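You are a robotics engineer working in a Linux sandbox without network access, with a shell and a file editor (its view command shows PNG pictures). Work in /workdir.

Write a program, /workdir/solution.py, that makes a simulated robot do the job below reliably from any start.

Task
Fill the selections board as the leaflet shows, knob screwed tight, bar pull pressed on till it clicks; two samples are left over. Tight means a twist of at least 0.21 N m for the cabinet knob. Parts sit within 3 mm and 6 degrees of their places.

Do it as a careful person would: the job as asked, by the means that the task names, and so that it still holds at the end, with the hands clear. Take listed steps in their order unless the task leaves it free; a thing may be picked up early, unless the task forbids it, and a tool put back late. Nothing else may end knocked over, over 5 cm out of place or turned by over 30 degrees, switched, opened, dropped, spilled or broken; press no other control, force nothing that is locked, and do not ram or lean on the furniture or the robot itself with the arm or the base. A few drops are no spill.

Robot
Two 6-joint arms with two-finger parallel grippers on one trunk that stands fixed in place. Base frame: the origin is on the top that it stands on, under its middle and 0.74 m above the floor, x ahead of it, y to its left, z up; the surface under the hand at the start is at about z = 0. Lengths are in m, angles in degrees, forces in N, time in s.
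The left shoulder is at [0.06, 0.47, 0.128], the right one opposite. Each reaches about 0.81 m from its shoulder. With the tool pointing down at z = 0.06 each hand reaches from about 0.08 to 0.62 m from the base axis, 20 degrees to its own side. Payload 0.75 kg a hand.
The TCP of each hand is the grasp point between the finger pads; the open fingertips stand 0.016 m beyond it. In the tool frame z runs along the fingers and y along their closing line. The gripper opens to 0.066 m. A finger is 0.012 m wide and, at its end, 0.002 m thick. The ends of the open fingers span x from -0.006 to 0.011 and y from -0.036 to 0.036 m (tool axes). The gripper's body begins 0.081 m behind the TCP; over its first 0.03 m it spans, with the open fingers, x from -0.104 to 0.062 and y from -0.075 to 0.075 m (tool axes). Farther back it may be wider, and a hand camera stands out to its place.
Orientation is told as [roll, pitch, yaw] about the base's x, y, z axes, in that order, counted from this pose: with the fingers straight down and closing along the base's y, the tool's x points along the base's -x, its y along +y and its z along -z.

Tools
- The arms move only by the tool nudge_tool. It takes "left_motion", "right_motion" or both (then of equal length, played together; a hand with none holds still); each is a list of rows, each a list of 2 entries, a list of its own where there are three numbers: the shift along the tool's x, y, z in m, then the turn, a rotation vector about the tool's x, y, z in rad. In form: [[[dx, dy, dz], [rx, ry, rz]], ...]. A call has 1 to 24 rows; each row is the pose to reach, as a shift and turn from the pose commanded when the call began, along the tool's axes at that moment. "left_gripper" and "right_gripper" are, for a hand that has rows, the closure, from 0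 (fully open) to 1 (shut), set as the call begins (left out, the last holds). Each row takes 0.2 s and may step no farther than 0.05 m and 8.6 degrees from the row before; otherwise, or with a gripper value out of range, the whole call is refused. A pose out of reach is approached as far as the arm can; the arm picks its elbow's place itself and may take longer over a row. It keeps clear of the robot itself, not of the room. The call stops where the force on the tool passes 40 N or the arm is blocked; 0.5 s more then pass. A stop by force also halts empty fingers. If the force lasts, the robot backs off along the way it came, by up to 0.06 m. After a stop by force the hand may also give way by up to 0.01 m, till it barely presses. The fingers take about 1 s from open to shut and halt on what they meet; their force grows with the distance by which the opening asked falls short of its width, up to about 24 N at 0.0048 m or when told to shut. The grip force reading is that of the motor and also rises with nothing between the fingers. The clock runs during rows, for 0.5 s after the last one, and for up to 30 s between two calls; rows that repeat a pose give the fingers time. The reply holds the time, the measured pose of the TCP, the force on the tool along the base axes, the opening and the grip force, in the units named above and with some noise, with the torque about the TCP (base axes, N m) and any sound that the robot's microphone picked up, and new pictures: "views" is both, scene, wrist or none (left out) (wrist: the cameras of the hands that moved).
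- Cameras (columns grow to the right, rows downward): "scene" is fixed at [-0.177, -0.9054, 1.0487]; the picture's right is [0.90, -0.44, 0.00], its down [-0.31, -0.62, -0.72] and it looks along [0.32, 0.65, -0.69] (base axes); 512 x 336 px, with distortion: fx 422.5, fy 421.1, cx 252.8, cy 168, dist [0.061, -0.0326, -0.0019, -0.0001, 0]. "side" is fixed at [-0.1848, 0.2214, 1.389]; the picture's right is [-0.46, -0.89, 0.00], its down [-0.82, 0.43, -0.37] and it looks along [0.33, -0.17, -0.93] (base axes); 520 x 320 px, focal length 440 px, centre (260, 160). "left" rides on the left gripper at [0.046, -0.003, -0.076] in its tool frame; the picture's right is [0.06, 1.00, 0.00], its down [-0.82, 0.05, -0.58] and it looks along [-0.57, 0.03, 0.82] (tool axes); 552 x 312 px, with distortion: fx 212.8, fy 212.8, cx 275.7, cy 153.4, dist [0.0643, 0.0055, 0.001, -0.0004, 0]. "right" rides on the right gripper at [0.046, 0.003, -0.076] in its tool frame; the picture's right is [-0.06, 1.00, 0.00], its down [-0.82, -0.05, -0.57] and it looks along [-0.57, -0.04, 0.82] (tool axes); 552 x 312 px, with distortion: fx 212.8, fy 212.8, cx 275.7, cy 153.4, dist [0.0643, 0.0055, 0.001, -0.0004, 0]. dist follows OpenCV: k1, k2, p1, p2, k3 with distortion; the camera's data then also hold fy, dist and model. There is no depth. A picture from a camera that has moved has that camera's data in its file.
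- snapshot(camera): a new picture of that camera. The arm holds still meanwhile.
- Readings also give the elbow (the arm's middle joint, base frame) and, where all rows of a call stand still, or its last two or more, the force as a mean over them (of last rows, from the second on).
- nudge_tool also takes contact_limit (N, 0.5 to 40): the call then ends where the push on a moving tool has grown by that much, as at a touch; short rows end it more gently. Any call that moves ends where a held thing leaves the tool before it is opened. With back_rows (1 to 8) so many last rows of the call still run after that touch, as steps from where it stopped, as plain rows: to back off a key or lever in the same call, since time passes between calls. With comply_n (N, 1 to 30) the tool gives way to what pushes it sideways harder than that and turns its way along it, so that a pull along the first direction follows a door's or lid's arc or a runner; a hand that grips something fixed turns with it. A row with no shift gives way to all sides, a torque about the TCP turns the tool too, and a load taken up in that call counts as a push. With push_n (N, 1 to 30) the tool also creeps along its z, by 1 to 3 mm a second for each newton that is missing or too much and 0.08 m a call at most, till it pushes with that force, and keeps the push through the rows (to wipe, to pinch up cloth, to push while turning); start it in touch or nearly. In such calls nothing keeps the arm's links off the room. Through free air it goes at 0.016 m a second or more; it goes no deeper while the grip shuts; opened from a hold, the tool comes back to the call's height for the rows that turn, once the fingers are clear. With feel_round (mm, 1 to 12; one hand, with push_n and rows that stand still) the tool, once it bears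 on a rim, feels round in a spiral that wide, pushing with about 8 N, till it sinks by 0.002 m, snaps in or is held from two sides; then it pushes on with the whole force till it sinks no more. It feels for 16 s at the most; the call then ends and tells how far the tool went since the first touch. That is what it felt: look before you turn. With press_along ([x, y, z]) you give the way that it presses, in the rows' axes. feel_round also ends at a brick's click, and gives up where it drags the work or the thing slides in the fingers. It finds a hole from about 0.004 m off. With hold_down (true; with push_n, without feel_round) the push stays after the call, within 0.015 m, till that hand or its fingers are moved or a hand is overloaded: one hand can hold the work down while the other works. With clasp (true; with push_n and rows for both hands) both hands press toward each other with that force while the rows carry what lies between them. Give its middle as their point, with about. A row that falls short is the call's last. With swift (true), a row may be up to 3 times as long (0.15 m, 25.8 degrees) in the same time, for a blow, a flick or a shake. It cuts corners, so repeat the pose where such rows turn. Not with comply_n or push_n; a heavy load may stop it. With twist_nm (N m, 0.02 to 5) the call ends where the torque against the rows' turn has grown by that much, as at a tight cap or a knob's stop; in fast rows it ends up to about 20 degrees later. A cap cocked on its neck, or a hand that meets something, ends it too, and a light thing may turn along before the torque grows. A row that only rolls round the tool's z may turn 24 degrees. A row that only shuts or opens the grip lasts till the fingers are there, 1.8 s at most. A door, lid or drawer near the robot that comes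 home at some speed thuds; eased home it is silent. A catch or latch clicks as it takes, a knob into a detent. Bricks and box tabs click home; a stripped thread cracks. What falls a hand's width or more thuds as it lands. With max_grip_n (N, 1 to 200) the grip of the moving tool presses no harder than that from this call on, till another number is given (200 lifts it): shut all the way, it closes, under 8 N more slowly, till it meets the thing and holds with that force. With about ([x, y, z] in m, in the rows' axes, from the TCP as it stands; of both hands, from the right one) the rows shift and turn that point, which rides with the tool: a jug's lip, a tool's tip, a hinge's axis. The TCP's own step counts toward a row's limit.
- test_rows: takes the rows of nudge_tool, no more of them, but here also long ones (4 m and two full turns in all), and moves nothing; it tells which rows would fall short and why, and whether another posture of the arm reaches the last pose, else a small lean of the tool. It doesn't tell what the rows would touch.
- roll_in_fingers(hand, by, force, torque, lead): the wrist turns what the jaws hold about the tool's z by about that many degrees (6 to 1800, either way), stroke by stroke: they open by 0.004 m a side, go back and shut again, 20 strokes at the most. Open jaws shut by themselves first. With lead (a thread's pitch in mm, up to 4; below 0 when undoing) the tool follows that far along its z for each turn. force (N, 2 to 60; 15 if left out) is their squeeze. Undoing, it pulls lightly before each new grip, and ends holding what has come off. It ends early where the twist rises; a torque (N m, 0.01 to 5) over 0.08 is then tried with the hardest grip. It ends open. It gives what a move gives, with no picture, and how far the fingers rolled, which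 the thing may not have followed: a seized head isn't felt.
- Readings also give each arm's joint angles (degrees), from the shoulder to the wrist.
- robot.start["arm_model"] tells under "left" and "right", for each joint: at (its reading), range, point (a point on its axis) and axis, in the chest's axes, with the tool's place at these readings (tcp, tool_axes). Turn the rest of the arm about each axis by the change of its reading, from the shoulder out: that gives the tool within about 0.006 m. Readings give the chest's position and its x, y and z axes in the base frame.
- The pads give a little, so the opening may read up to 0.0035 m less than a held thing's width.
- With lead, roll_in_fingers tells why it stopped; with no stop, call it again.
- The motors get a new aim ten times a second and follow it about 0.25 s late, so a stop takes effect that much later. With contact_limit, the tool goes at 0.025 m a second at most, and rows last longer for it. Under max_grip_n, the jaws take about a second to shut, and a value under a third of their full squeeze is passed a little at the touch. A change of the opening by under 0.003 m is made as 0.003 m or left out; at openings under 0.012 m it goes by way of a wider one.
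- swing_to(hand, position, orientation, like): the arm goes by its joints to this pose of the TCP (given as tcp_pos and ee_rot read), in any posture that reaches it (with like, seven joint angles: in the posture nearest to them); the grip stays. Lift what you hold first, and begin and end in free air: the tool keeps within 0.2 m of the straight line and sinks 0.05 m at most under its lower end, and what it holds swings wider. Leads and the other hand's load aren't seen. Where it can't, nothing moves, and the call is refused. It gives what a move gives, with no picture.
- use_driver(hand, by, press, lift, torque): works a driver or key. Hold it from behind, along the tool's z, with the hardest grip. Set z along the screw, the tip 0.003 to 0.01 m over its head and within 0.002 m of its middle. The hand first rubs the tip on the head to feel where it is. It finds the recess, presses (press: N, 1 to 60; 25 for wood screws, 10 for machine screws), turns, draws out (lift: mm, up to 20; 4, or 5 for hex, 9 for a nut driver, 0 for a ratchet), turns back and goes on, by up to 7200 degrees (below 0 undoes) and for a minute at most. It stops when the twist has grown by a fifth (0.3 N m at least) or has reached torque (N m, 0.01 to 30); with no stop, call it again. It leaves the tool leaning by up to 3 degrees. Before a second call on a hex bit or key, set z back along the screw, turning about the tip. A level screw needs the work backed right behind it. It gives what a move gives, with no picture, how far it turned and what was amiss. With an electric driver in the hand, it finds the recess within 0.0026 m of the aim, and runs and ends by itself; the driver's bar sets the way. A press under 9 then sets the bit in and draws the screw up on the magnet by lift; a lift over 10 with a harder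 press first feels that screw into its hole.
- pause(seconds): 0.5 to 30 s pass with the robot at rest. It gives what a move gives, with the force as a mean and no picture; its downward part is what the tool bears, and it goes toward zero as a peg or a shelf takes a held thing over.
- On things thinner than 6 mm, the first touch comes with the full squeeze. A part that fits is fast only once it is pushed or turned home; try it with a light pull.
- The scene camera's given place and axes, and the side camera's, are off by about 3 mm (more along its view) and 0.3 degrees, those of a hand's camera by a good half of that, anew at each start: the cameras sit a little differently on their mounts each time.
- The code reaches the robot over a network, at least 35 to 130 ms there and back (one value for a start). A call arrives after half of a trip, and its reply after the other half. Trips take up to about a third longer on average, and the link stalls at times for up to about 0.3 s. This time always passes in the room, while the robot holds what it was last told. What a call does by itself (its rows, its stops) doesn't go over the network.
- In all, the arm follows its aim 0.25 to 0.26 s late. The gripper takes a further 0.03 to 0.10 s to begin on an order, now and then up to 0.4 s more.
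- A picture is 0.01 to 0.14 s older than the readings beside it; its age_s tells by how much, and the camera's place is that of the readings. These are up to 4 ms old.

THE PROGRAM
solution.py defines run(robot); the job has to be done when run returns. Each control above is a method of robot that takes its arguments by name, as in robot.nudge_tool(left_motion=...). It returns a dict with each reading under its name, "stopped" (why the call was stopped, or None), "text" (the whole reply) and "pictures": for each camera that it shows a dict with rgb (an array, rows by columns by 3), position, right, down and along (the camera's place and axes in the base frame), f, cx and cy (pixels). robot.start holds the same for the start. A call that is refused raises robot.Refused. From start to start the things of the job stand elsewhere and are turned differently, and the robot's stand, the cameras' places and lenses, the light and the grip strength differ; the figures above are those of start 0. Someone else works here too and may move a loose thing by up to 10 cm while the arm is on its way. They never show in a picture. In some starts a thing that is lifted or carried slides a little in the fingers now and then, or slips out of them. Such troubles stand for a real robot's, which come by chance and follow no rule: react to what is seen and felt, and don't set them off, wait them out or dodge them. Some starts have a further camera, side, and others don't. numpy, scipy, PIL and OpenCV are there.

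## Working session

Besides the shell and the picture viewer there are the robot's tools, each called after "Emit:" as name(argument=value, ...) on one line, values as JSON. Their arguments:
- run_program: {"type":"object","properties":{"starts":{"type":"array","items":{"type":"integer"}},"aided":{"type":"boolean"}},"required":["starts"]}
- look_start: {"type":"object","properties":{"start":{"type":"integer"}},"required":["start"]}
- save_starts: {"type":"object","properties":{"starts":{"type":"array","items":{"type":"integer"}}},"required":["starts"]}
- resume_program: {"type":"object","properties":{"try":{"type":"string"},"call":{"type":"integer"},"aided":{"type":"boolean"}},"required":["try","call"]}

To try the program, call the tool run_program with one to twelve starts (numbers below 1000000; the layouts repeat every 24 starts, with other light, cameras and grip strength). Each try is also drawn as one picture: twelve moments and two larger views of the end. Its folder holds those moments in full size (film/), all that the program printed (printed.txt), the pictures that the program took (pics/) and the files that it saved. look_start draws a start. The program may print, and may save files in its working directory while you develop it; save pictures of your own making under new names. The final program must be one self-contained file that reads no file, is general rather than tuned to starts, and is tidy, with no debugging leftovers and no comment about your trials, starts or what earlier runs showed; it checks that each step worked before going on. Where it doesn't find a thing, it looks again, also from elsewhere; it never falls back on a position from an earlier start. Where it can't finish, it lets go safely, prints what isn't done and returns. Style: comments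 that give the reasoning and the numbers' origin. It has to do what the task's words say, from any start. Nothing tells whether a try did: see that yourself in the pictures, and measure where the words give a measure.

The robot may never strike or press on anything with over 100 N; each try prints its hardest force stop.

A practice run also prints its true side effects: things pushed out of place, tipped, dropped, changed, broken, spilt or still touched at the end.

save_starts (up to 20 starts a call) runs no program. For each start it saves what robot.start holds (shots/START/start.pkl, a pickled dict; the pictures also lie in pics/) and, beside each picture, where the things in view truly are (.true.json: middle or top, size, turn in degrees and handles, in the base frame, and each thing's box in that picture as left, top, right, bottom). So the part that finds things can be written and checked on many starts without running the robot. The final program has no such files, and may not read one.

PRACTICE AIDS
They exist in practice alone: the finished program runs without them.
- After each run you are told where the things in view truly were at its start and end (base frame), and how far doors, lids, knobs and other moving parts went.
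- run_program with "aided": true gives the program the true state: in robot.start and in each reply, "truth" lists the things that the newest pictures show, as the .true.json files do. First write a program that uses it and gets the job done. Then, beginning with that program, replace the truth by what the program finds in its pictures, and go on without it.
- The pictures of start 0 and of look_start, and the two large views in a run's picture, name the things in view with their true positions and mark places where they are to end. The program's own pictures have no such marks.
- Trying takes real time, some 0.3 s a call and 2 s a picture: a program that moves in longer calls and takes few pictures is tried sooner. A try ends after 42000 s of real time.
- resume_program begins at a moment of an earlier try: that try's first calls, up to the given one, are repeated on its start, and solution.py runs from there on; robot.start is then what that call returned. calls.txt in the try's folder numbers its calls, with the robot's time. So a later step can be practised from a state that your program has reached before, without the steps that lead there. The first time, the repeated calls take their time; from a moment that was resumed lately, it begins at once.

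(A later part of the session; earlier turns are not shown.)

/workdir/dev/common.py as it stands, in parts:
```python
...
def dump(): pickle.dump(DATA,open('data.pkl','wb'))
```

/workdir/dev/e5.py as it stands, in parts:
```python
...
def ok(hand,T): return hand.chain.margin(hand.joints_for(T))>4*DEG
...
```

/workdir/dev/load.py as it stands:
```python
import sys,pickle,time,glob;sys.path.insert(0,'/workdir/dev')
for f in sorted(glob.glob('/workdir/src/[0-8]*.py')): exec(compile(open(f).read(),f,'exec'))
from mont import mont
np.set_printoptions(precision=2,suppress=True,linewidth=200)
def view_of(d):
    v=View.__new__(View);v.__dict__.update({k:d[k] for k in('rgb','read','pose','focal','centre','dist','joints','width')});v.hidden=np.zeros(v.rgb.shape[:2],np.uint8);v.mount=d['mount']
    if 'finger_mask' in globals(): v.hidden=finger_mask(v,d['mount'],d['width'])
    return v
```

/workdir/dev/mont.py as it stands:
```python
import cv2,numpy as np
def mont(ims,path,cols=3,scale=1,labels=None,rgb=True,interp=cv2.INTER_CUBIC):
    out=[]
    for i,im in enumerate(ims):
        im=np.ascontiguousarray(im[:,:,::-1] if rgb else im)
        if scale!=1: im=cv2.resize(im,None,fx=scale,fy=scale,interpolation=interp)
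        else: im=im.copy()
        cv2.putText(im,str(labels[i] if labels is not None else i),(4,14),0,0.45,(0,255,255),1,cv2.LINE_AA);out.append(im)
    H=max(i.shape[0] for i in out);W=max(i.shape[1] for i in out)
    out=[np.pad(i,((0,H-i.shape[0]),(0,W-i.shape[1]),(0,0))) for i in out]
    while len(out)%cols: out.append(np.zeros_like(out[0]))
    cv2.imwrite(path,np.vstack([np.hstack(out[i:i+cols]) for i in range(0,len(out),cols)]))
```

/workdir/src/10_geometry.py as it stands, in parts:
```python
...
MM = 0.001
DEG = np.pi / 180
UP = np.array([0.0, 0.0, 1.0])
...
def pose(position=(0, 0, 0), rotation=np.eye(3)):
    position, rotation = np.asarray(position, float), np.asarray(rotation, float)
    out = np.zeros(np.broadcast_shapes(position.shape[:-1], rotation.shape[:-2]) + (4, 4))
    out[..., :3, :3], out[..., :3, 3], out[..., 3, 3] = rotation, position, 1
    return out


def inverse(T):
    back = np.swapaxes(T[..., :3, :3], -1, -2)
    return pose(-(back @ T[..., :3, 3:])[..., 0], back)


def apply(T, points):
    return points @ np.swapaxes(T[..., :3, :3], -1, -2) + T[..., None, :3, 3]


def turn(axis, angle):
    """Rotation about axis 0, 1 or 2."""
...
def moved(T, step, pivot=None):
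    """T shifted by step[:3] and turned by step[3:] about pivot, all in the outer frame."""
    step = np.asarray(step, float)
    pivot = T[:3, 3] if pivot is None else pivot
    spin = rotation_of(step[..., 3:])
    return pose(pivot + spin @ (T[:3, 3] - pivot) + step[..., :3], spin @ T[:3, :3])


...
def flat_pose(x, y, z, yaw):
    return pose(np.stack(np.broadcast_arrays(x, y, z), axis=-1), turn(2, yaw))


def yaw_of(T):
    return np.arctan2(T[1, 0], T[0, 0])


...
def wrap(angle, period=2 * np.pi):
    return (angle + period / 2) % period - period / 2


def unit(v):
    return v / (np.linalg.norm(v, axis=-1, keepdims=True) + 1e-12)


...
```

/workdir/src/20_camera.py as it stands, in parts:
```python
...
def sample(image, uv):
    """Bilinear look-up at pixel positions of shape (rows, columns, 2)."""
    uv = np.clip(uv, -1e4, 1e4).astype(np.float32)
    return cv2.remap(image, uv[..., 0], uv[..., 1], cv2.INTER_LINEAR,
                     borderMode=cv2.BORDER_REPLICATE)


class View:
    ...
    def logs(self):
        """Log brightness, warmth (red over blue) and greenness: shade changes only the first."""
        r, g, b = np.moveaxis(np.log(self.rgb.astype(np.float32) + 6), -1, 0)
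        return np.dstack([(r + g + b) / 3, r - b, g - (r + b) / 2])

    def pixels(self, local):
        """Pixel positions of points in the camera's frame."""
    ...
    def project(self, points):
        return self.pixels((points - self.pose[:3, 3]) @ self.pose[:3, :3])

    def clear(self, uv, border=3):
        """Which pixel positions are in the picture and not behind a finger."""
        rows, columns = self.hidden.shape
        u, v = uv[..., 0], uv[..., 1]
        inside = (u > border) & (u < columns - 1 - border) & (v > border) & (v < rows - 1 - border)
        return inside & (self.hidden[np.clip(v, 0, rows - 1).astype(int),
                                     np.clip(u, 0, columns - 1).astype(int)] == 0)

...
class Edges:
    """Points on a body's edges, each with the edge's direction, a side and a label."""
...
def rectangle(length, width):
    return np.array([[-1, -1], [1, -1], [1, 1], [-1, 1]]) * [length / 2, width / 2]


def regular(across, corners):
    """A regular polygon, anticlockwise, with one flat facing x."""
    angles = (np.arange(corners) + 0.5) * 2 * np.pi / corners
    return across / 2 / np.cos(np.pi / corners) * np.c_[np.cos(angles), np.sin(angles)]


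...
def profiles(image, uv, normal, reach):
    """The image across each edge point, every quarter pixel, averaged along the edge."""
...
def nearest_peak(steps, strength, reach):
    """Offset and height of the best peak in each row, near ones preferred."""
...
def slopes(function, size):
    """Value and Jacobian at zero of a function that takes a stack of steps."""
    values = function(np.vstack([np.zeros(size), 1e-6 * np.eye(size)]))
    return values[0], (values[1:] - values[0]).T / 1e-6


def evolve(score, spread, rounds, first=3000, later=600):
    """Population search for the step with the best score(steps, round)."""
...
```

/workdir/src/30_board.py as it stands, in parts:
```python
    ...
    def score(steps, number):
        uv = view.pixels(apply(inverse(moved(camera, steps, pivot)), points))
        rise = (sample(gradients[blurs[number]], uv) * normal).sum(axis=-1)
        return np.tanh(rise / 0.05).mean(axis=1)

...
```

```bash
cd /workdir && cat >> dev/load.py <<'E'
def runs(pat='00[89]'):
    for f in sorted(glob.glob(f'/workdir/runs/{pat}_start*/data.pkl')):
        D=pickle.load(open(f,'rb'));T=[d for d in D if d['tag']=='truth'][0]
        yield f.split('/')[-2],D,T['truth'],T['B']
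def short(n): return {'knob backplate':'backplate','cabinet knob':'knob','bar pull':'pull','selections board':'board','selections leaflet':'leaflet'}.get(n,n.split()[0])
E
cat > tmp/f.py <<'E'
exec(open('/workdir/dev/load.py').read())
C={};ims=[];lab=[]
for name,D,T,B in runs():
  for s in('left','right'):
    V=[view_of(d) for d in D if d.get('side')==s and d['tag'] in('cal','survey','close')]
    def col(P,V=V):
        o=[]
        for v in V:
            uv=v.project(P);ok=v.clear(uv)&(unit(v.pose[:3,3]-P)[:,2]>0.6)
            if not hasattr(v,'L'): v.L=v.logs()
            if ok.any(): o.append(sample(v.L,uv[ok][None])[0])
        return np.concatenate(o) if o else np.zeros((0,3))
    g=np.mgrid[-0.16:0.16:0.01,-0.35:0.35:0.01].reshape(2,-1).T;g=g[(abs(g)>[0.125,0.19]).any(1)]
    tb=col(np.c_[g,0*g[:,0]],V[:8]);tab=np.median(tb,0)
    bd=np.median(col(np.array([[x,y,0.018] for x in(-0.1,0.1) for y in(-0.02,0.03,0.16)]),V[:8]),0)
    print(name,s,tab,np.percentile(tb-tab,[10,90],axis=0).ravel(),bd-tab)
    for n,t in T.items():
        if 'selections' in n or 'porch' in n: continue
        P=np.array(t['centre'])-B;P[2]=t['size'][2] if n!='bar pull' else 0.013
        if n=='bar pull': P[:2]+=0.01*np.array([np.cos(t['yaw']*DEG),np.sin(t['yaw']*DEG)])
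        o=np.array([[1,0,0],[0,1,0],[-1,0,0],[0,-1,0]])*(0.002 if n=='bar pull' else 0.009)
        c=col(P+o)
        if len(c) and (P[1]>0.1)==(s=='left'): C.setdefault(short(n),[]).append(c-tab)
  t=T['selections leaflet'];c=np.array(t['centre'])-B;R=turn(2,(t['yaw']+90)*DEG)
  u,w=np.meshgrid(np.linspace(0.23,-0.23,300),np.linspace(1.05,-0.05,240));P=np.stack([-0.0965+w*0.19,u,w*0.265],-1)@R.T+[c[0],c[1],0]
  acc=np.zeros((240,300,3));wt=np.zeros((240,300))
  for d in D:
    if d['tag'] in('cal','survey'):
        v=view_of(d);uv=v.project(P);sight=v.pose[:3,3]-P;k=v.clear(uv)*np.clip(unit(sight)@R@[-0.81,0,0.58],0,1)/np.linalg.norm(sight,axis=-1)**2*(((P-v.pose[:3,3])@v.pose[:3,2])>0.05);b=k>wt;acc[b]=sample(v.rgb,uv)[b];wt[b]=k[b]
  ims.append(np.clip(acc*1.3,0,255).astype(np.uint8));lab.append(name)
for n,c in C.items():
    c=np.concatenate(c);print(n,len(c),np.median(c,0),np.percentile(c,[3,97],axis=0).T.ravel())
mont(ims,'tmp/a.png',5,1.2,lab)
pickle.dump(C,open('tmp/col.pkl','wb'))
E
python3 tmp/f.py
```

```text
008_start0 left [4.95 0.36 0.03] [-0.89 -0.1  -0.05  0.13  0.08  0.01] [-0.25 -0.25 -0.05]
008_start0 right [4.94 0.28 0.03] [-0.24 -0.05 -0.01  0.13  0.03  0.01] [-0.25 -0.26 -0.05]
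008_start2 left [5.16 0.26 0.05] [-0.64 -0.03 -0.03  0.11  0.07  0.01] [-0.25 -0.24 -0.04]
008_start2 right [5.18 0.23 0.06] [-0.27 -0.03 -0.01  0.15  0.08  0.01] [-0.21 -0.24 -0.04]
009_start13 left [4.91 0.32 0.06] [-0.39 -0.03 -0.01  0.1   0.08  0.01] [-0.28 -0.26 -0.05]
009_start13 right [4.8  0.34 0.06] [-0.32 -0.05 -0.02  0.16  0.06  0.02] [-0.28 -0.26 -0.06]
009_start15 left [4.95 0.35 0.04] [-0.76 -0.03 -0.03  0.1   0.04  0.01] [-0.28 -0.26 -0.05]
009_start15 right [4.78 0.3  0.06] [-0.37 -0.04 -0.01  0.16  0.06  0.01] [-0.23 -0.27 -0.05]
009_start16 left [4.96 0.21 0.05] [-0.53 -0.04 -0.03  0.18  0.06  0.01] [-0.25 -0.25 -0.05]
009_start16 right [4.95 0.22 0.05] [-0.4  -0.05 -0.01  0.17  0.04  0.01] [-0.22 -0.26 -0.05]
009_start18 left [4.99 0.27 0.04] [-0.62 -0.03 -0.03  0.14  0.05  0.01] [-0.25 -0.25 -0.05]
009_start18 right [4.95 0.19 0.06] [-0.27 -0.04 -0.01  0.16  0.06  0.01] [-0.21 -0.26 -0.05]
009_start19 left [4.88 0.24 0.07] [-0.75 -0.04 -0.03  0.12  0.06  0.01] [-0.29 -0.25 -0.05]
009_start19 right [4.97 0.25 0.06] [-0.34 -0.04 -0.01  0.12  0.06  0.01] [-0.29 -0.26 -0.05]
009_start20 left [5.09 0.19 0.04] [-0.62 -0.07 -0.03  0.12  0.04  0.01] [-0.24 -0.24 -0.05]
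009_start20 right [5.18 0.22 0.04] [-0.25 -0.03 -0.01  0.17  0.04  0.01] [-0.26 -0.25 -0.04]
009_start22 left [5.15 0.25 0.06] [-0.29 -0.04 -0.01  0.13  0.06  0.01] [-0.29 -0.26 -0.05]
009_start22 right [4.97 0.33 0.06] [-0.32 -0.04 -0.01  0.13  0.03  0.01] [-0.28 -0.26 -0.05]
009_start23 left [5.   0.31 0.01] [-0.59 -0.04 -0.03  0.13  0.09  0.01] [-0.26 -0.24 -0.05]
009_start23 right [5.05 0.27 0.03] [-0.34 -0.04 -0.01  0.15  0.08  0.01] [-0.24 -0.25 -0.05]
oak 189 [-0.28  0.43  0.03] [-0.56 -0.07  0.26  0.54  0.    0.06]
walnut 287 [-0.91  0.31 -0.05] [-1.17 -0.73  0.18  0.43 -0.08 -0.03]
marble 134 [ 0.06 -0.15 -0.04] [-0.15  0.35 -0.21 -0.07 -0.05 -0.03]
granite 194 [-1.33 -0.14 -0.06] [-1.67 -0.42 -0.25 -0.01 -0.1  -0.02]
ash 259 [-0.46 -0.13 -0.04] [-0.73 -0.24 -0.17 -0.07 -0.05 -0.02]
teal 240 [-0.61 -0.76  0.23] [-0.88 -0.07 -0.89 -0.47  0.07  0.28]
orange 160 [-0.47  0.72 -0.08] [-0.83 -0.1   0.37  0.86 -0.11 -0.04]
green 154 [-0.44 -0.1   0.18] [-0.72 -0.28 -0.13 -0.04  0.16  0.2 ]
blue 197 [-0.75 -0.74 -0.1 ] [-1.13 -0.44 -0.83 -0.63 -0.13 -0.08]
yellow 258 [-0.3   0.74  0.25] [-0.57 -0.13  0.6   0.83  0.2   0.28]
backplate 228 [-0.66  0.7   0.16] [-1.02 -0.25  0.58  0.83  0.13  0.18]
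knob 215 [-0.6   0.69  0.15] [-1.05  0.27  0.4   0.91  0.12  0.22]
pull 251 [-0.72  0.74  0.16] [-1.05 -0.39  0.56  0.87  0.12  0.19]
pink 175 [-0.29  0.14 -0.19] [-0.46 -0.03  0.08  0.25 -0.21 -0.17]
```

View /workdir/tmp/a.png

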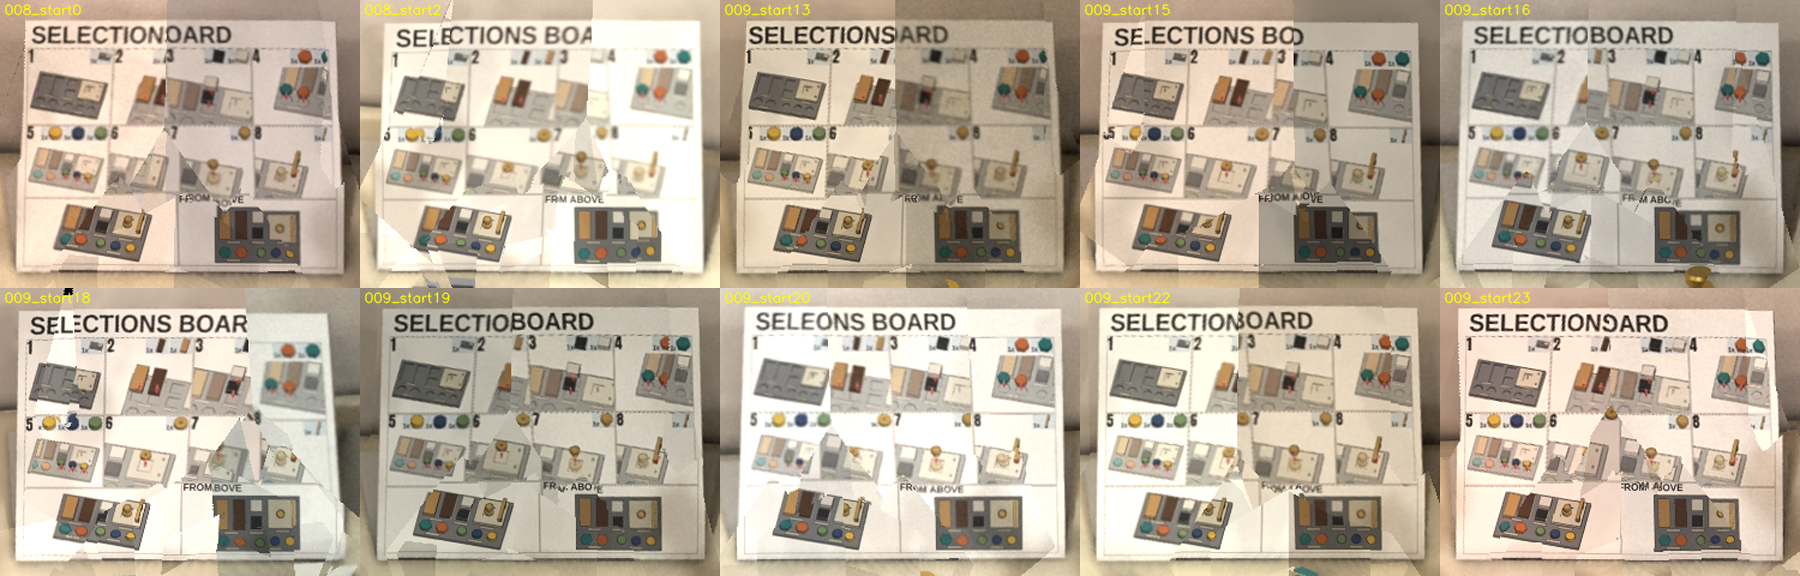

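```bash
cd /workdir && cat > src/40_parts.py <<'E'
# --------------------------------------------------------------------------------------
# The parts: their colours and shapes, and fitting them to pictures
# --------------------------------------------------------------------------------------
# Mean and spread of log brightness, warmth and greenness, each against the table's own.
# Taken that way they hold for every camera and light. Shade makes the first spread wide.
COLOURS = {
    "table": ((-0.15, 0.01, 0.0), (0.3, 0.04, 0.012)),
    "board": ((-0.4, -0.25, -0.05), (0.3, 0.04, 0.015)),
    "other": ((-0.5, 0.0, 0.0), (1.0, 0.5, 0.15)),
    "oak": ((-0.33, 0.41, 0.03), (0.22, 0.08, 0.02)),
    "walnut": ((-0.95, 0.31, -0.05), (0.22, 0.08, 0.02)),
    "marble": ((0.0, -0.14, -0.04), (0.22, 0.04, 0.012)),
    "granite": ((-1.35, -0.1, -0.06), (0.35, 0.09, 0.025)),
    "ash": ((-0.5, -0.12, -0.04), (0.18, 0.04, 0.012)),
    "teal": ((-0.58, -0.72, 0.21), (0.25, 0.15, 0.05)),
    "orange": ((-0.47, 0.68, -0.08), (0.25, 0.13, 0.025)),
    "green": ((-0.5, -0.08, 0.18), (0.25, 0.05, 0.025)),
    "blue": ((-0.85, -0.72, -0.1), (0.3, 0.1, 0.025)),
    "yellow": ((-0.35, 0.74, 0.25), (0.22, 0.09, 0.025)),
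    "pink": ((-0.33, 0.17, -0.19), (0.22, 0.07, 0.025)),
    "brass": ((-0.6, 0.7, 0.16), (0.4, 0.12, 0.025)),
}


def colour_chances(view, table):
    """For each colour, the chance that a pixel has it."""
    logs = cv2.GaussianBlur(view.logs(), (0, 0), 0.7) - np.float32(table)
    fits = {}
    for name, (mean, spread) in COLOURS.items():
        distance = (((logs - np.float32(mean)) / np.float32(spread)) ** 2).sum(axis=-1)
        fits[name] = (1 + distance / 5) ** -4 / np.float32(np.prod(spread))
    total = sum(fits.values())
    return {name: fit / total for name, fit in fits.items()}


class Body:
    """A union of convex pieces, each a polygon stacked up as (scale, height) rings."""

    def __init__(self, *pieces, spacing=2.5 * MM):
        rows, self.planes, corners = [], [], []
        for polygon, rings in pieces:
            grid = np.array([np.c_[polygon * scale, np.full(len(polygon), z)] for scale, z in rings])
            ahead = np.roll(grid, -1, axis=1)
            walls = unit(np.cross(ahead[1:] - grid[1:], grid[1:] - grid[:-1]))
            cap = np.broadcast_to(UP, walls[:1].shape)
            faces = np.concatenate([-cap, walls, cap])
            level = (grid, ahead, faces[:-1], faces[1:])
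            rising = (grid[:-1], grid[1:], np.roll(walls, 1, axis=1), walls)
            for group in (level, rising):
                for a, b, one, other in zip(*(x.reshape(-1, 3) for x in group)):
                    count = max(1, int(np.linalg.norm(b - a) / spacing))
                    rows += [(a + (k + 0.5) / count * (b - a), unit(b - a), one, other)
                             for k in range(count)]
            normals = faces.reshape(-1, 3)
            corners.append(grid.reshape(-1, 3))
            self.planes.append((normals, (corners[-1] @ normals.T).max(axis=0)))
        self.points, self.tangents, self.one, self.other = np.array(rows).transpose(1, 0, 2)
        self.corners = np.concatenate(corners)

    def pierced(self, points, eye, beyond):
        """Whether the sight lines to points meet a piece before them, or (beyond) anywhere."""
        hit = np.zeros(len(points), bool)
        for normals, offsets in self.planes:
            gap, rate = offsets - 0.2 * MM - normals @ eye, (points - eye) @ normals.T + 1e-12
            enter = np.where(rate < 0, gap / rate, 0).max(axis=1)
            leave = np.where(rate > 0, gap / rate, np.inf if beyond else 1).min(axis=1)
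            hit |= enter < leave
        return hit

    def edges(self, eye):
        """The outline (label 1) and the sharp creases (label 0) as seen from eye."""
        sight = eye - self.points
        one, other = (sight * self.one).sum(axis=1) > 0, (sight * self.other).sum(axis=1) > 0
        outline = (one != other) & ~self.pierced(self.points, eye, True)
        crease = (one & other & ((self.one * self.other).sum(axis=1) < 0.6)
                  & ~self.pierced(self.points, eye, False))
        across = unit(np.cross(self.tangents, sight))
        across *= np.sign((across * (self.one + self.other)).sum(axis=1, keepdims=True))
        return Edges(self.points, self.tangents, across, outline.astype(int))[outline | crease]


def prism(polygon, height, foot=0.0):
    return polygon, [(1, foot), (1, height)]


def disc(diameter):
    return regular(diameter, 32)


class Part:
    """A loose thing. Its frame is that of its seated attitude, the origin under its middle."""

    def __init__(self, name, colour, body, period, rest=pose(), glazed=False):
        self.name, self.colour, self.body = name, colour, body
        self.period = period  # the turn after which it looks the same on the table; 0 if round
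        self.rest = rest  # how it lies on the table
        self.glazed = glazed  # only its top has the colour
        self.height = body.corners[:, 2].max()
        self.pose = None  # where it was last seen
        self.seated = False


def make_parts():
    slab = Body(prism(rectangle(110 * MM, 46 * MM), 19 * MM))
    square = Body(prism(rectangle(45 * MM, 45 * MM), 20 * MM))
    hexagon = Body(prism(regular(42 * MM, 6), 18 * MM))
    puck = Body(prism(disc(38 * MM), 18 * MM))
    knob = Body(prism(disc(15 * MM), 16 * MM),
                (disc(32 * MM), [(1, 15 * MM), (1, 26 * MM), (26 / 32, 29 * MM)]))
    post = rectangle(13 * MM, 13 * MM)
    pull = Body(prism(rectangle(100 * MM, 13 * MM), 33 * MM, 20 * MM),
                *(prism(post + [x, 0], 21 * MM) for x in (-32 * MM, 32 * MM)))
    on_its_side = pose([0, 16.5 * MM, 6.5 * MM], turn(0, 90 * DEG))
    parts = ([Part(name, name, slab, 180 * DEG) for name in ("oak", "walnut", "ash")]
             + [Part(name, name, square, 90 * DEG) for name in ("marble", "granite")]
             + [Part(name, name, hexagon, 60 * DEG, glazed=True) for name in ("teal", "orange")]
             + [Part(name, name, puck, 0) for name in ("green", "blue", "yellow", "pink")]
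             + [Part("backplate", "brass", Body(prism(disc(34 * MM), 10 * MM)), 0),
                Part("knob", "brass", knob, 0), Part("pull", "brass", pull, 360 * DEG, on_its_side)])
    return {part.name: part for part in parts}


def stepped(T, frame, steps):
    """T after steps that are told in, and turn about the origin of, frame."""
    return frame @ moved(pose(), steps) @ inverse(frame) @ T


def seen_edges(part, view, T):
    return part.body.edges(apply(inverse(T), view.pose[None, :3, 3])[0])


def colour_scores(part, views, T, poses):
    """For poses near T: how much of the outline has the part's colour inside and not outside."""
    total, count = np.zeros(len(poses)), 1e-3
    for view in views:
        edges = seen_edges(part, view, T)
        if part.glazed:
            edges = edges[edges.points[:, 2] > part.height - 0.1 * MM]
            outward = np.cross(edges.tangents, UP)
        else:
            edges = edges[edges.labels == 1]
            outward = edges.outward
        gap = 2.2 * np.linalg.norm(T[:3, 3] - view.pose[:3, 3]) / view.focal[0]  # 2.2 px
        inside, outside = (view.pixels(apply(inverse(view.pose) @ poses, edges.points + way * outward))
                           for way in (-gap, gap))
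        clear = view.clear(inside) & view.clear(outside)
        chance = view.chances[part.colour]
        total += ((sample(chance, inside) - sample(chance, outside)) * clear).sum(axis=1)
        count += clear.sum(axis=1) + 0.1 * len(edges)
    return total / count


def match_colour(part, views, T, frame, spread, rounds=5):
    """The pose within about spread of T whose outline best rings the part's colour."""
    free = np.eye(6)[np.asarray(spread) > 0]
    step = evolve(lambda steps, _: colour_scores(part, views, T, stepped(T, frame, steps @ free)),
                  free @ spread, rounds, 100 * len(free), 40 * len(free))
    T = stepped(T, frame, step @ free)
    return T, colour_scores(part, views, T, T[None])[0]


def match_edges(part, views, T, frame, spread):
    """T refined on the pictures' edges, and the share of its outline that lies on one."""
    spread = np.maximum(spread, 1e-7)
    step, share = np.zeros(6), 0.0
    for reach in (2.5, 2, 1.5):
        now, matches = stepped(T, frame, step), []
        for view in views:
            edges = seen_edges(part, view, now)
            uv, normal = view.normals(inverse(view.pose) @ now, edges)
            seen = view.clear(uv)
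            if seen.any():
                steps, rise = profiles(view.opponents, uv[seen], normal[seen], reach)
                offset, height = nearest_peak(steps, np.linalg.norm(rise, axis=-1), reach)
                matches.append((view, edges[seen], uv[seen] + offset[:, None] * normal[seen],
                                normal[seen], np.clip(height / 0.1, 0, 1) * (height > 0.035)))
        if not matches:
            return T, 0.0
        trust = np.concatenate([match[4] for match in matches])
        outline = np.concatenate([match[1].labels for match in matches]) == 1

        def misses(steps):
            poses = stepped(T, frame, step + steps)
            return np.hstack([((view.pixels(apply(inverse(view.pose) @ poses, edges.points)) - found)
                               * normal).sum(axis=-1) for view, edges, found, normal, _ in matches])

        for _ in range(3):
            miss, jacobian = slopes(misses, 6)
            weight = trust / (1 + (miss / (0.35 * reach)) ** 2)
            step = step - np.linalg.solve(jacobian.T @ (jacobian * weight[:, None]) + np.diag(spread**-2),
                                          jacobian.T @ (weight * miss) + step / spread**2)
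        share = ((abs(miss) < 0.9) & (trust > 0) & outline).sum() / max(outline.sum(), 25)
    return stepped(T, frame, step), share


def lying_near(part, views, at, reach):
    """The best pose of a part that lies on the table near the point at, and its colour score."""
    tries = []
    for yaw in np.arange(0, max(part.period, 1e-3), 15 * DEG):
        T = flat_pose(at[0], at[1], 0, yaw) @ part.rest
        grid = np.arange(-reach, reach + 1e-6, 3 * MM)
        shifts = np.array([(x, y, 0, 0, 0, 0) for x in grid for y in grid])
        scores = colour_scores(part, views, T, moved(T, shifts))
        tries.append((scores.max(), moved(T, shifts[scores.argmax()])))
    spread = np.array([2 * MM, 2 * MM, 0, 0, 0, 6 * DEG if part.period else 0])
    best = sorted(tries, key=lambda entry: -entry[0])[:2]
    return max((match_colour(part, views, T, pose((T @ inverse(part.rest))[:3, 3]), spread, 4)
                for _, T in best), key=lambda entry: entry[1])


E
cat >> dev/load.py <<'E'
def table_of(V):
    g=np.mgrid[-0.16:0.16:0.01,-0.35:0.35:0.01].reshape(2,-1).T;g=g[(abs(g)>[0.125,0.19]).any(1)];P=np.c_[g,0*g[:,0]];o=[]
    for v in V:
        uv=v.project(P);ok=v.clear(uv)&(unit(v.pose[:3,3]-P)[:,2]>0.6)
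        if ok.any(): o.append(sample(v.logs(),uv[ok][None])[0])
    return np.median(np.concatenate(o),0)
def prep(v,tab):
    v.chances=colour_chances(v,tab)
    r,g,b=np.moveaxis(v.rgb.astype(np.float32)/np.float32(np.exp(tab[0])),-1,0)
    v.opponents=np.dstack([(r+g+b)/3,1.5*(r-b),2*g-r-b]);return v
def draw(v,part,T,scale=4,half=(60,45)):
    e=seen_edges(part,v,T);uv=v.project(apply(T,e.points));c=np.clip(uv.mean(0),0,[551,311]).astype(int)
    im=np.pad(v.rgb,((200,200),(200,200),(0,0)))[c[1]+200-half[1]:c[1]+200+half[1],c[0]+200-half[0]:c[0]+200+half[0]]
    im=cv2.resize(np.clip(im*1.25,0,255).astype(np.uint8),None,fx=scale,fy=scale,interpolation=cv2.INTER_CUBIC)
    for p,l,k in zip((uv-c+half+0.5)*scale-0.5,e.labels,v.clear(uv)):
        if k: cv2.circle(im,tuple(int(x) for x in np.round(p*16)),14,(255,0,0) if l else (0,255,0),-1,cv2.LINE_AA,4)
    return im
def true_pose(part,t,B):
    c=np.array(t['centre'])-B
    off={'pull':0,'teal':90,'orange':90}.get(part.name,90)
    return flat_pose(c[0],c[1],0,(t['yaw']+off+(90 if part.name=='pull' else 0))*DEG)@part.rest
E
cat > tmp/f.py <<'E'
exec(open('/workdir/dev/load.py').read())
P=make_parts();ims=[];lab=[];E={}
for name,D,T,B in runs():
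  for s in('left','right'):
    tab=table_of([view_of(d) for d in D if d.get('side')==s and d['tag']=='cal'])
    for d in D:
      if d.get('side')==s and d['tag']=='close' and short(d['name']) in P:
        p=P[short(d['name'])];v=prep(view_of(d),tab);T0=true_pose(p,T[d['name']],B);t0=time.time()
        c=(T0@inverse(p.rest))
        T1,sc=lying_near(p,[v],c[:3,3]+[0.005,-0.004,0],0.012)
        T2,sh=match_edges(p,[v],T1,pose(c[:3,3]),np.array([5*MM,5*MM,0,0,0,0.2 if p.period else 0]))
        e=T2@inverse(p.rest);E.setdefault(p.name,[]).append(np.r_[(e-c)[:2,3]*1000,wrap(yaw_of(e)-yaw_of(c),p.period)/DEG if p.period else 0,sc,sh,np.linalg.norm((T2-T1)[:2,3])*1000,time.time()-t0])
        if name[-2:] in('13','18'): ims.append(draw(v,p,T2,3));lab.append(f'{p.name} {sc:.2f} {sh:.2f}')
for n,e in E.items():
    e=np.array(e);print(n,len(e),e.mean(0),abs(e[:,:3]).max(0),e[:,3:5].min(0))
mont(ims[:25],'tmp/a.png',5,1,lab)
E
python3 tmp/f.py
```

```text
oak 10 [-0.91  0.09 -0.09  0.85  0.88  0.4   0.07] [3.1  1.25 0.86] [0.83 0.62]
walnut 10 [-0.42  0.36 -0.18  0.68  0.83  0.95  0.07] [1.19 1.01 0.57] [0.64 0.7 ]
marble 7 [-0.19  0.03  0.19  0.74  0.92  0.67  0.04] [0.6  0.89 0.76] [0.58 0.76]
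granite 10 [-0.35 -1.28  0.06  0.53  0.69  0.65  0.04] [3.53 4.01 0.56] [0.38 0.48]
ash 10 [-0.4   0.09 -0.26  0.59  0.82  1.23  0.07] [1.26 0.49 0.79] [0.45 0.6 ]
teal 7 [-0.11 -0.75 -0.86  0.8   0.68  0.9   0.03] [1.51 2.   2.28] [0.7  0.56]
green 6 [-0.45 -0.16  0.    0.9   0.76  0.29  0.02] [1.16 0.66 0.  ] [0.89 0.63]
blue 8 [-0.32 -0.02  0.    0.76  0.71  0.59  0.02] [2.66 1.8  0.  ] [0.58 0.37]
backplate 7 [-0.56 -0.16  0.    0.85  0.84  0.39  0.02] [1.99 1.1  0.  ] [0.8  0.55]
knob 8 [-0.26  0.01  0.    0.73  0.8   0.46  0.03] [0.87 0.63 0.  ] [0.59 0.6 ]
pull 9 [-0.63 -0.14 -0.18  0.68  0.7   0.5   0.11] [2.2  1.22 0.88] [0.6  0.53]
pink 10 [-0.31 -0.09  0.    0.86  0.71  0.64  0.02] [0.81 1.29 0.  ] [0.81 0.59]
orange 4 [-0.06  0.03  0.19  0.89  0.6   1.01  0.03] [0.31 1.02 1.15] [0.88 0.49]
yellow 9 [-0.11  1.04  0.    0.51  0.55  0.56  0.02] [3.88 4.11 0.  ] [0.27 0.41]
```

View /workdir/tmp/a.png

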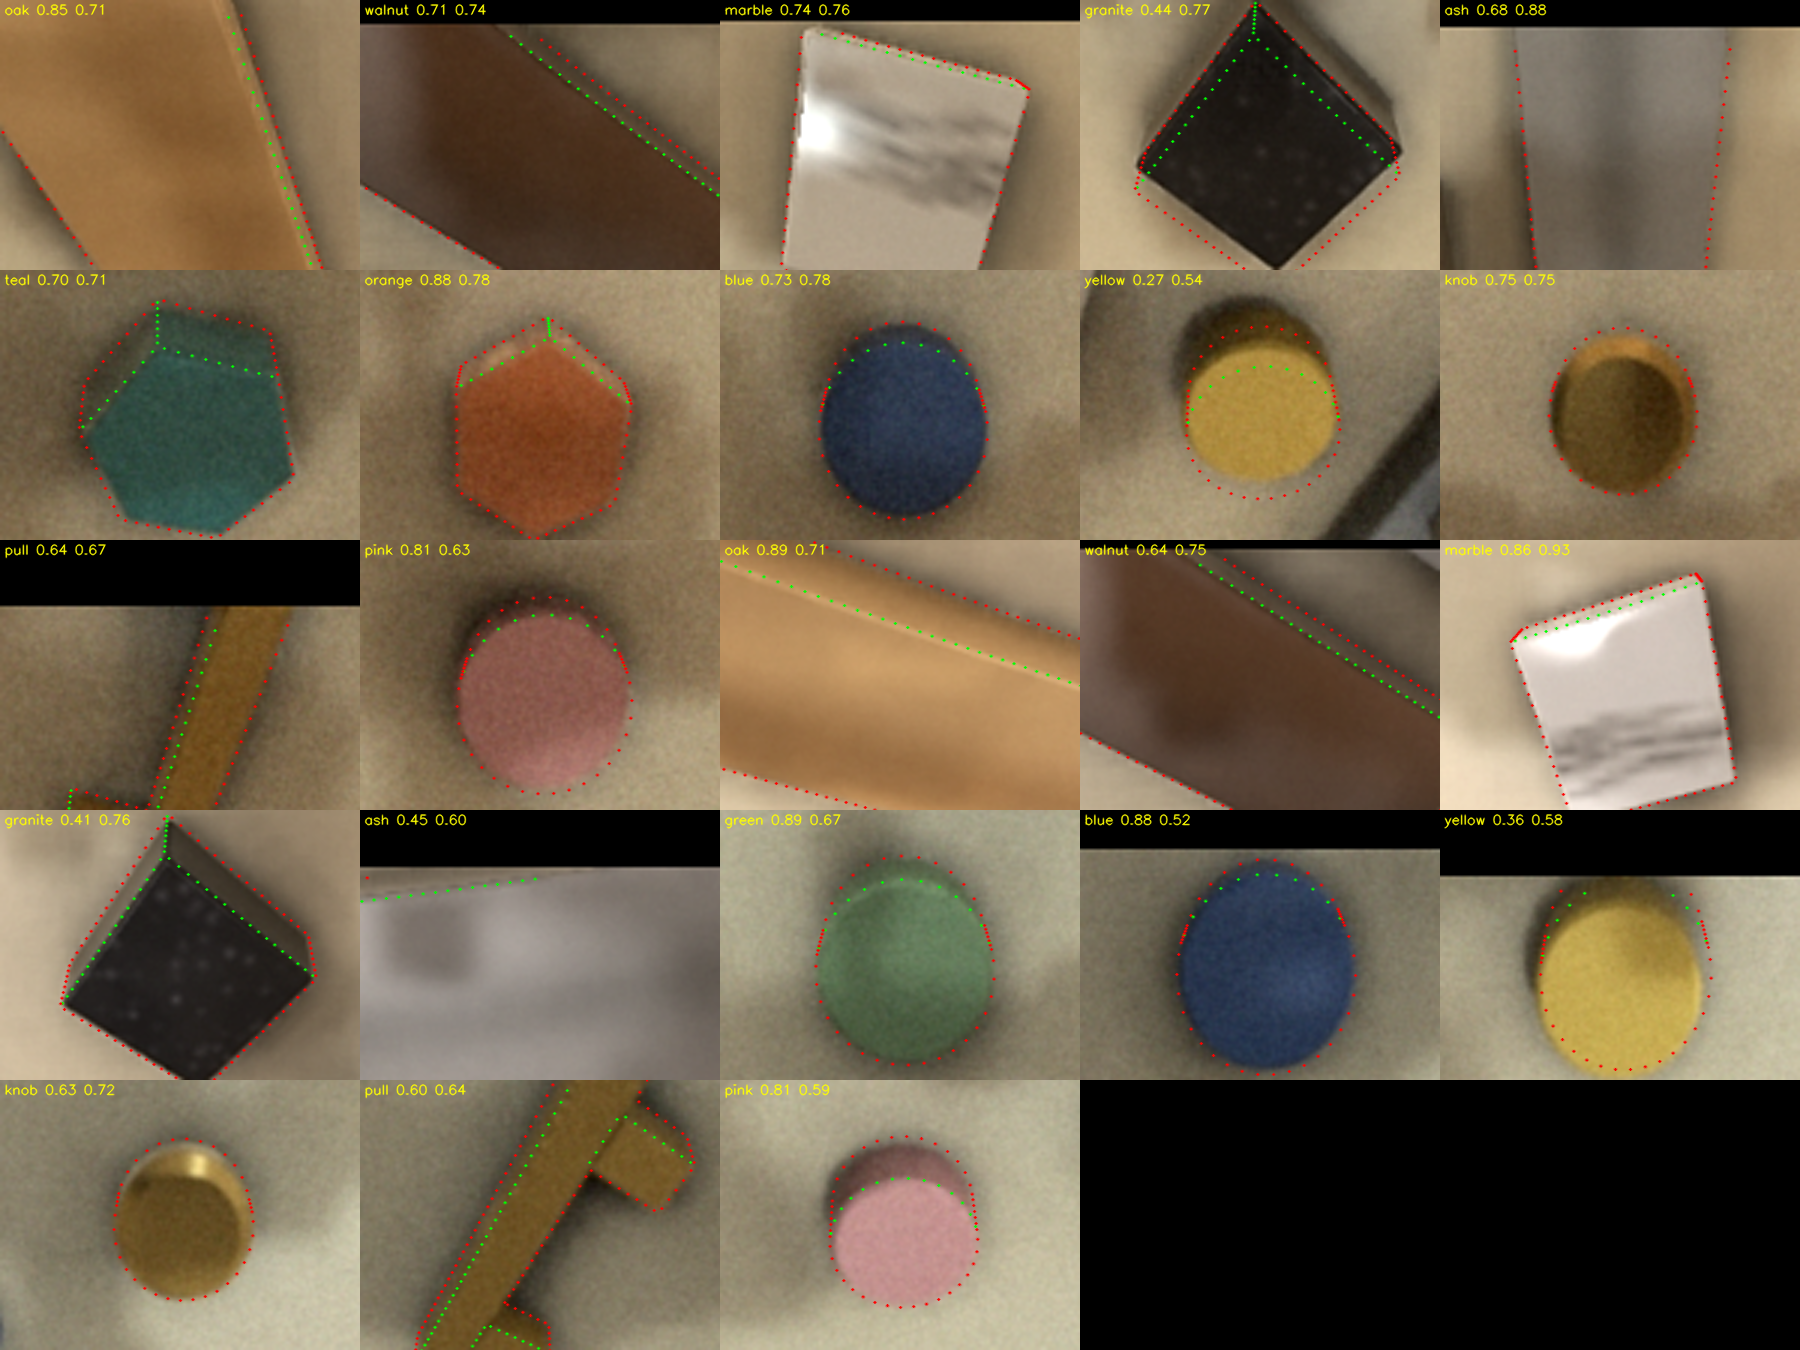

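```bash
cd /workdir && python3 - <<'E'
p='/workdir/src/40_parts.py';s=open(p).read()
a=s.index('def colour_scores');b=s.index('def match_colour')
s=s[:a]+'''def colour_scores(part, views, T, poses):
    """For poses near T: is the part's colour just inside its top and not just outside its outline?

    The sides don't count: they lie in shade or mirror the table."""
    sums, counts, sizes = np.zeros((2, len(poses))), np.zeros((2, len(poses))), np.zeros((2, 1))
    for view in views:
        eye = apply(inverse(T), view.pose[None, :3, 3])[0]
        gap = 2.2 * np.linalg.norm(eye) / view.focal[0]  # 2.2 px clear an edge's blur
        edges = part.body.edges(eye)
        outside = (edges.points + gap * edges.outward)[edges.labels == 1]
        for k, points in enumerate((part.body.tops(eye, T[2, :3], gap), outside)):
            if len(points):
                uv = view.pixels(apply(inverse(view.pose) @ poses, points))
                clear = view.clear(uv)
                sums[k] += (sample(view.chances[part.colour], uv) * clear).sum(axis=1)
                counts[k] += clear.sum(axis=1)
                sizes[k] += len(points)
    inner, outer = sums / np.maximum(counts, 1)
    return (inner - outer) * np.minimum(counts / (0.25 * sizes + 1), 1).prod(axis=0)


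'''+s[b:]
s=s.replace('''        return Edges(self.points, self.tangents, across, outline.astype(int))[outline | crease]
''','''        return Edges(self.points, self.tangents, across, outline.astype(int))[outline | crease]

    def tops(self, eye, up, gap):
        """Points gap inside the rims of the upturned faces that are seen from eye."""
        face, beside = np.vstack([self.one, self.other]), np.vstack([self.other, self.one])
        points = np.vstack([self.points, self.points])
        cosine = (face * beside).sum(axis=1, keepdims=True)
        keep = ((face @ up > 0.6) & ((unit(eye - points) * face).sum(axis=1) > 0.2)
                & (cosine[:, 0] < 0.9))
        points = (points - gap * unit(beside - cosine * face))[keep]
        return points[~self.pierced(points, eye, False)]
''')
s=s.replace(", glazed=False):","):").replace("        self.glazed = glazed  # only its top has the colour\n","").replace(", glazed=True)",")")
open(p,'w').write(s)
E
python3 tmp/f.py
```

```text
oak 10 [-1.07  0.05 -0.09  0.97  0.9   0.49  0.07] [3.2  1.24 0.75] [0.96 0.69]
walnut 10 [-0.41  0.39 -0.15  0.83  0.84  0.83  0.07] [1.13 1.01 0.52] [0.79 0.7 ]
marble 7 [-0.22  0.12 -0.06  0.9   0.92  0.71  0.04] [0.66 0.89 0.93] [0.81 0.81]
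granite 10 [0.16 0.12 0.07 0.85 0.73 0.8  0.04] [1.   0.67 0.63] [0.78 0.45]
ash 10 [-0.52  0.09 -0.06  0.76  0.85  1.17  0.07] [1.76 0.66 1.55] [0.51 0.64]
teal 7 [-0.18 -0.89 -1.05  0.93  0.67  0.75  0.03] [1.54 1.99 2.4 ] [0.82 0.5 ]
green 6 [-0.5  -0.17  0.    1.    0.75  0.76  0.02] [1.17 0.63 0.  ] [0.99 0.61]
blue 8 [-0.14 -0.22  0.    0.99  0.74  0.83  0.02] [1.07 1.59 0.  ] [0.99 0.46]
backplate 7 [-0.64 -0.12  0.    0.98  0.84  0.5   0.01] [2.46 1.11 0.  ] [0.96 0.47]
knob 8 [-0.4  -0.24  0.    0.9   0.76  1.08  0.03] [1.03 0.9  0.  ] [0.83 0.53]
pull 9 [-0.66 -0.13 -0.17  0.89  0.68  0.82  0.11] [2.23 1.21 0.65] [0.85 0.47]
pink 10 [-0.15 -0.35  0.    0.99  0.73  0.68  0.02] [0.8  1.48 0.  ] [0.99 0.59]
orange 4 [-0.05  0.06  0.27  0.98  0.59  0.83  0.03] [0.33 1.03 1.1 ] [0.98 0.5 ]
yellow 9 [-0.38 -0.62  0.    0.78  0.61  0.88  0.02] [2.16 3.48 0.  ] [0.54 0.35]
```

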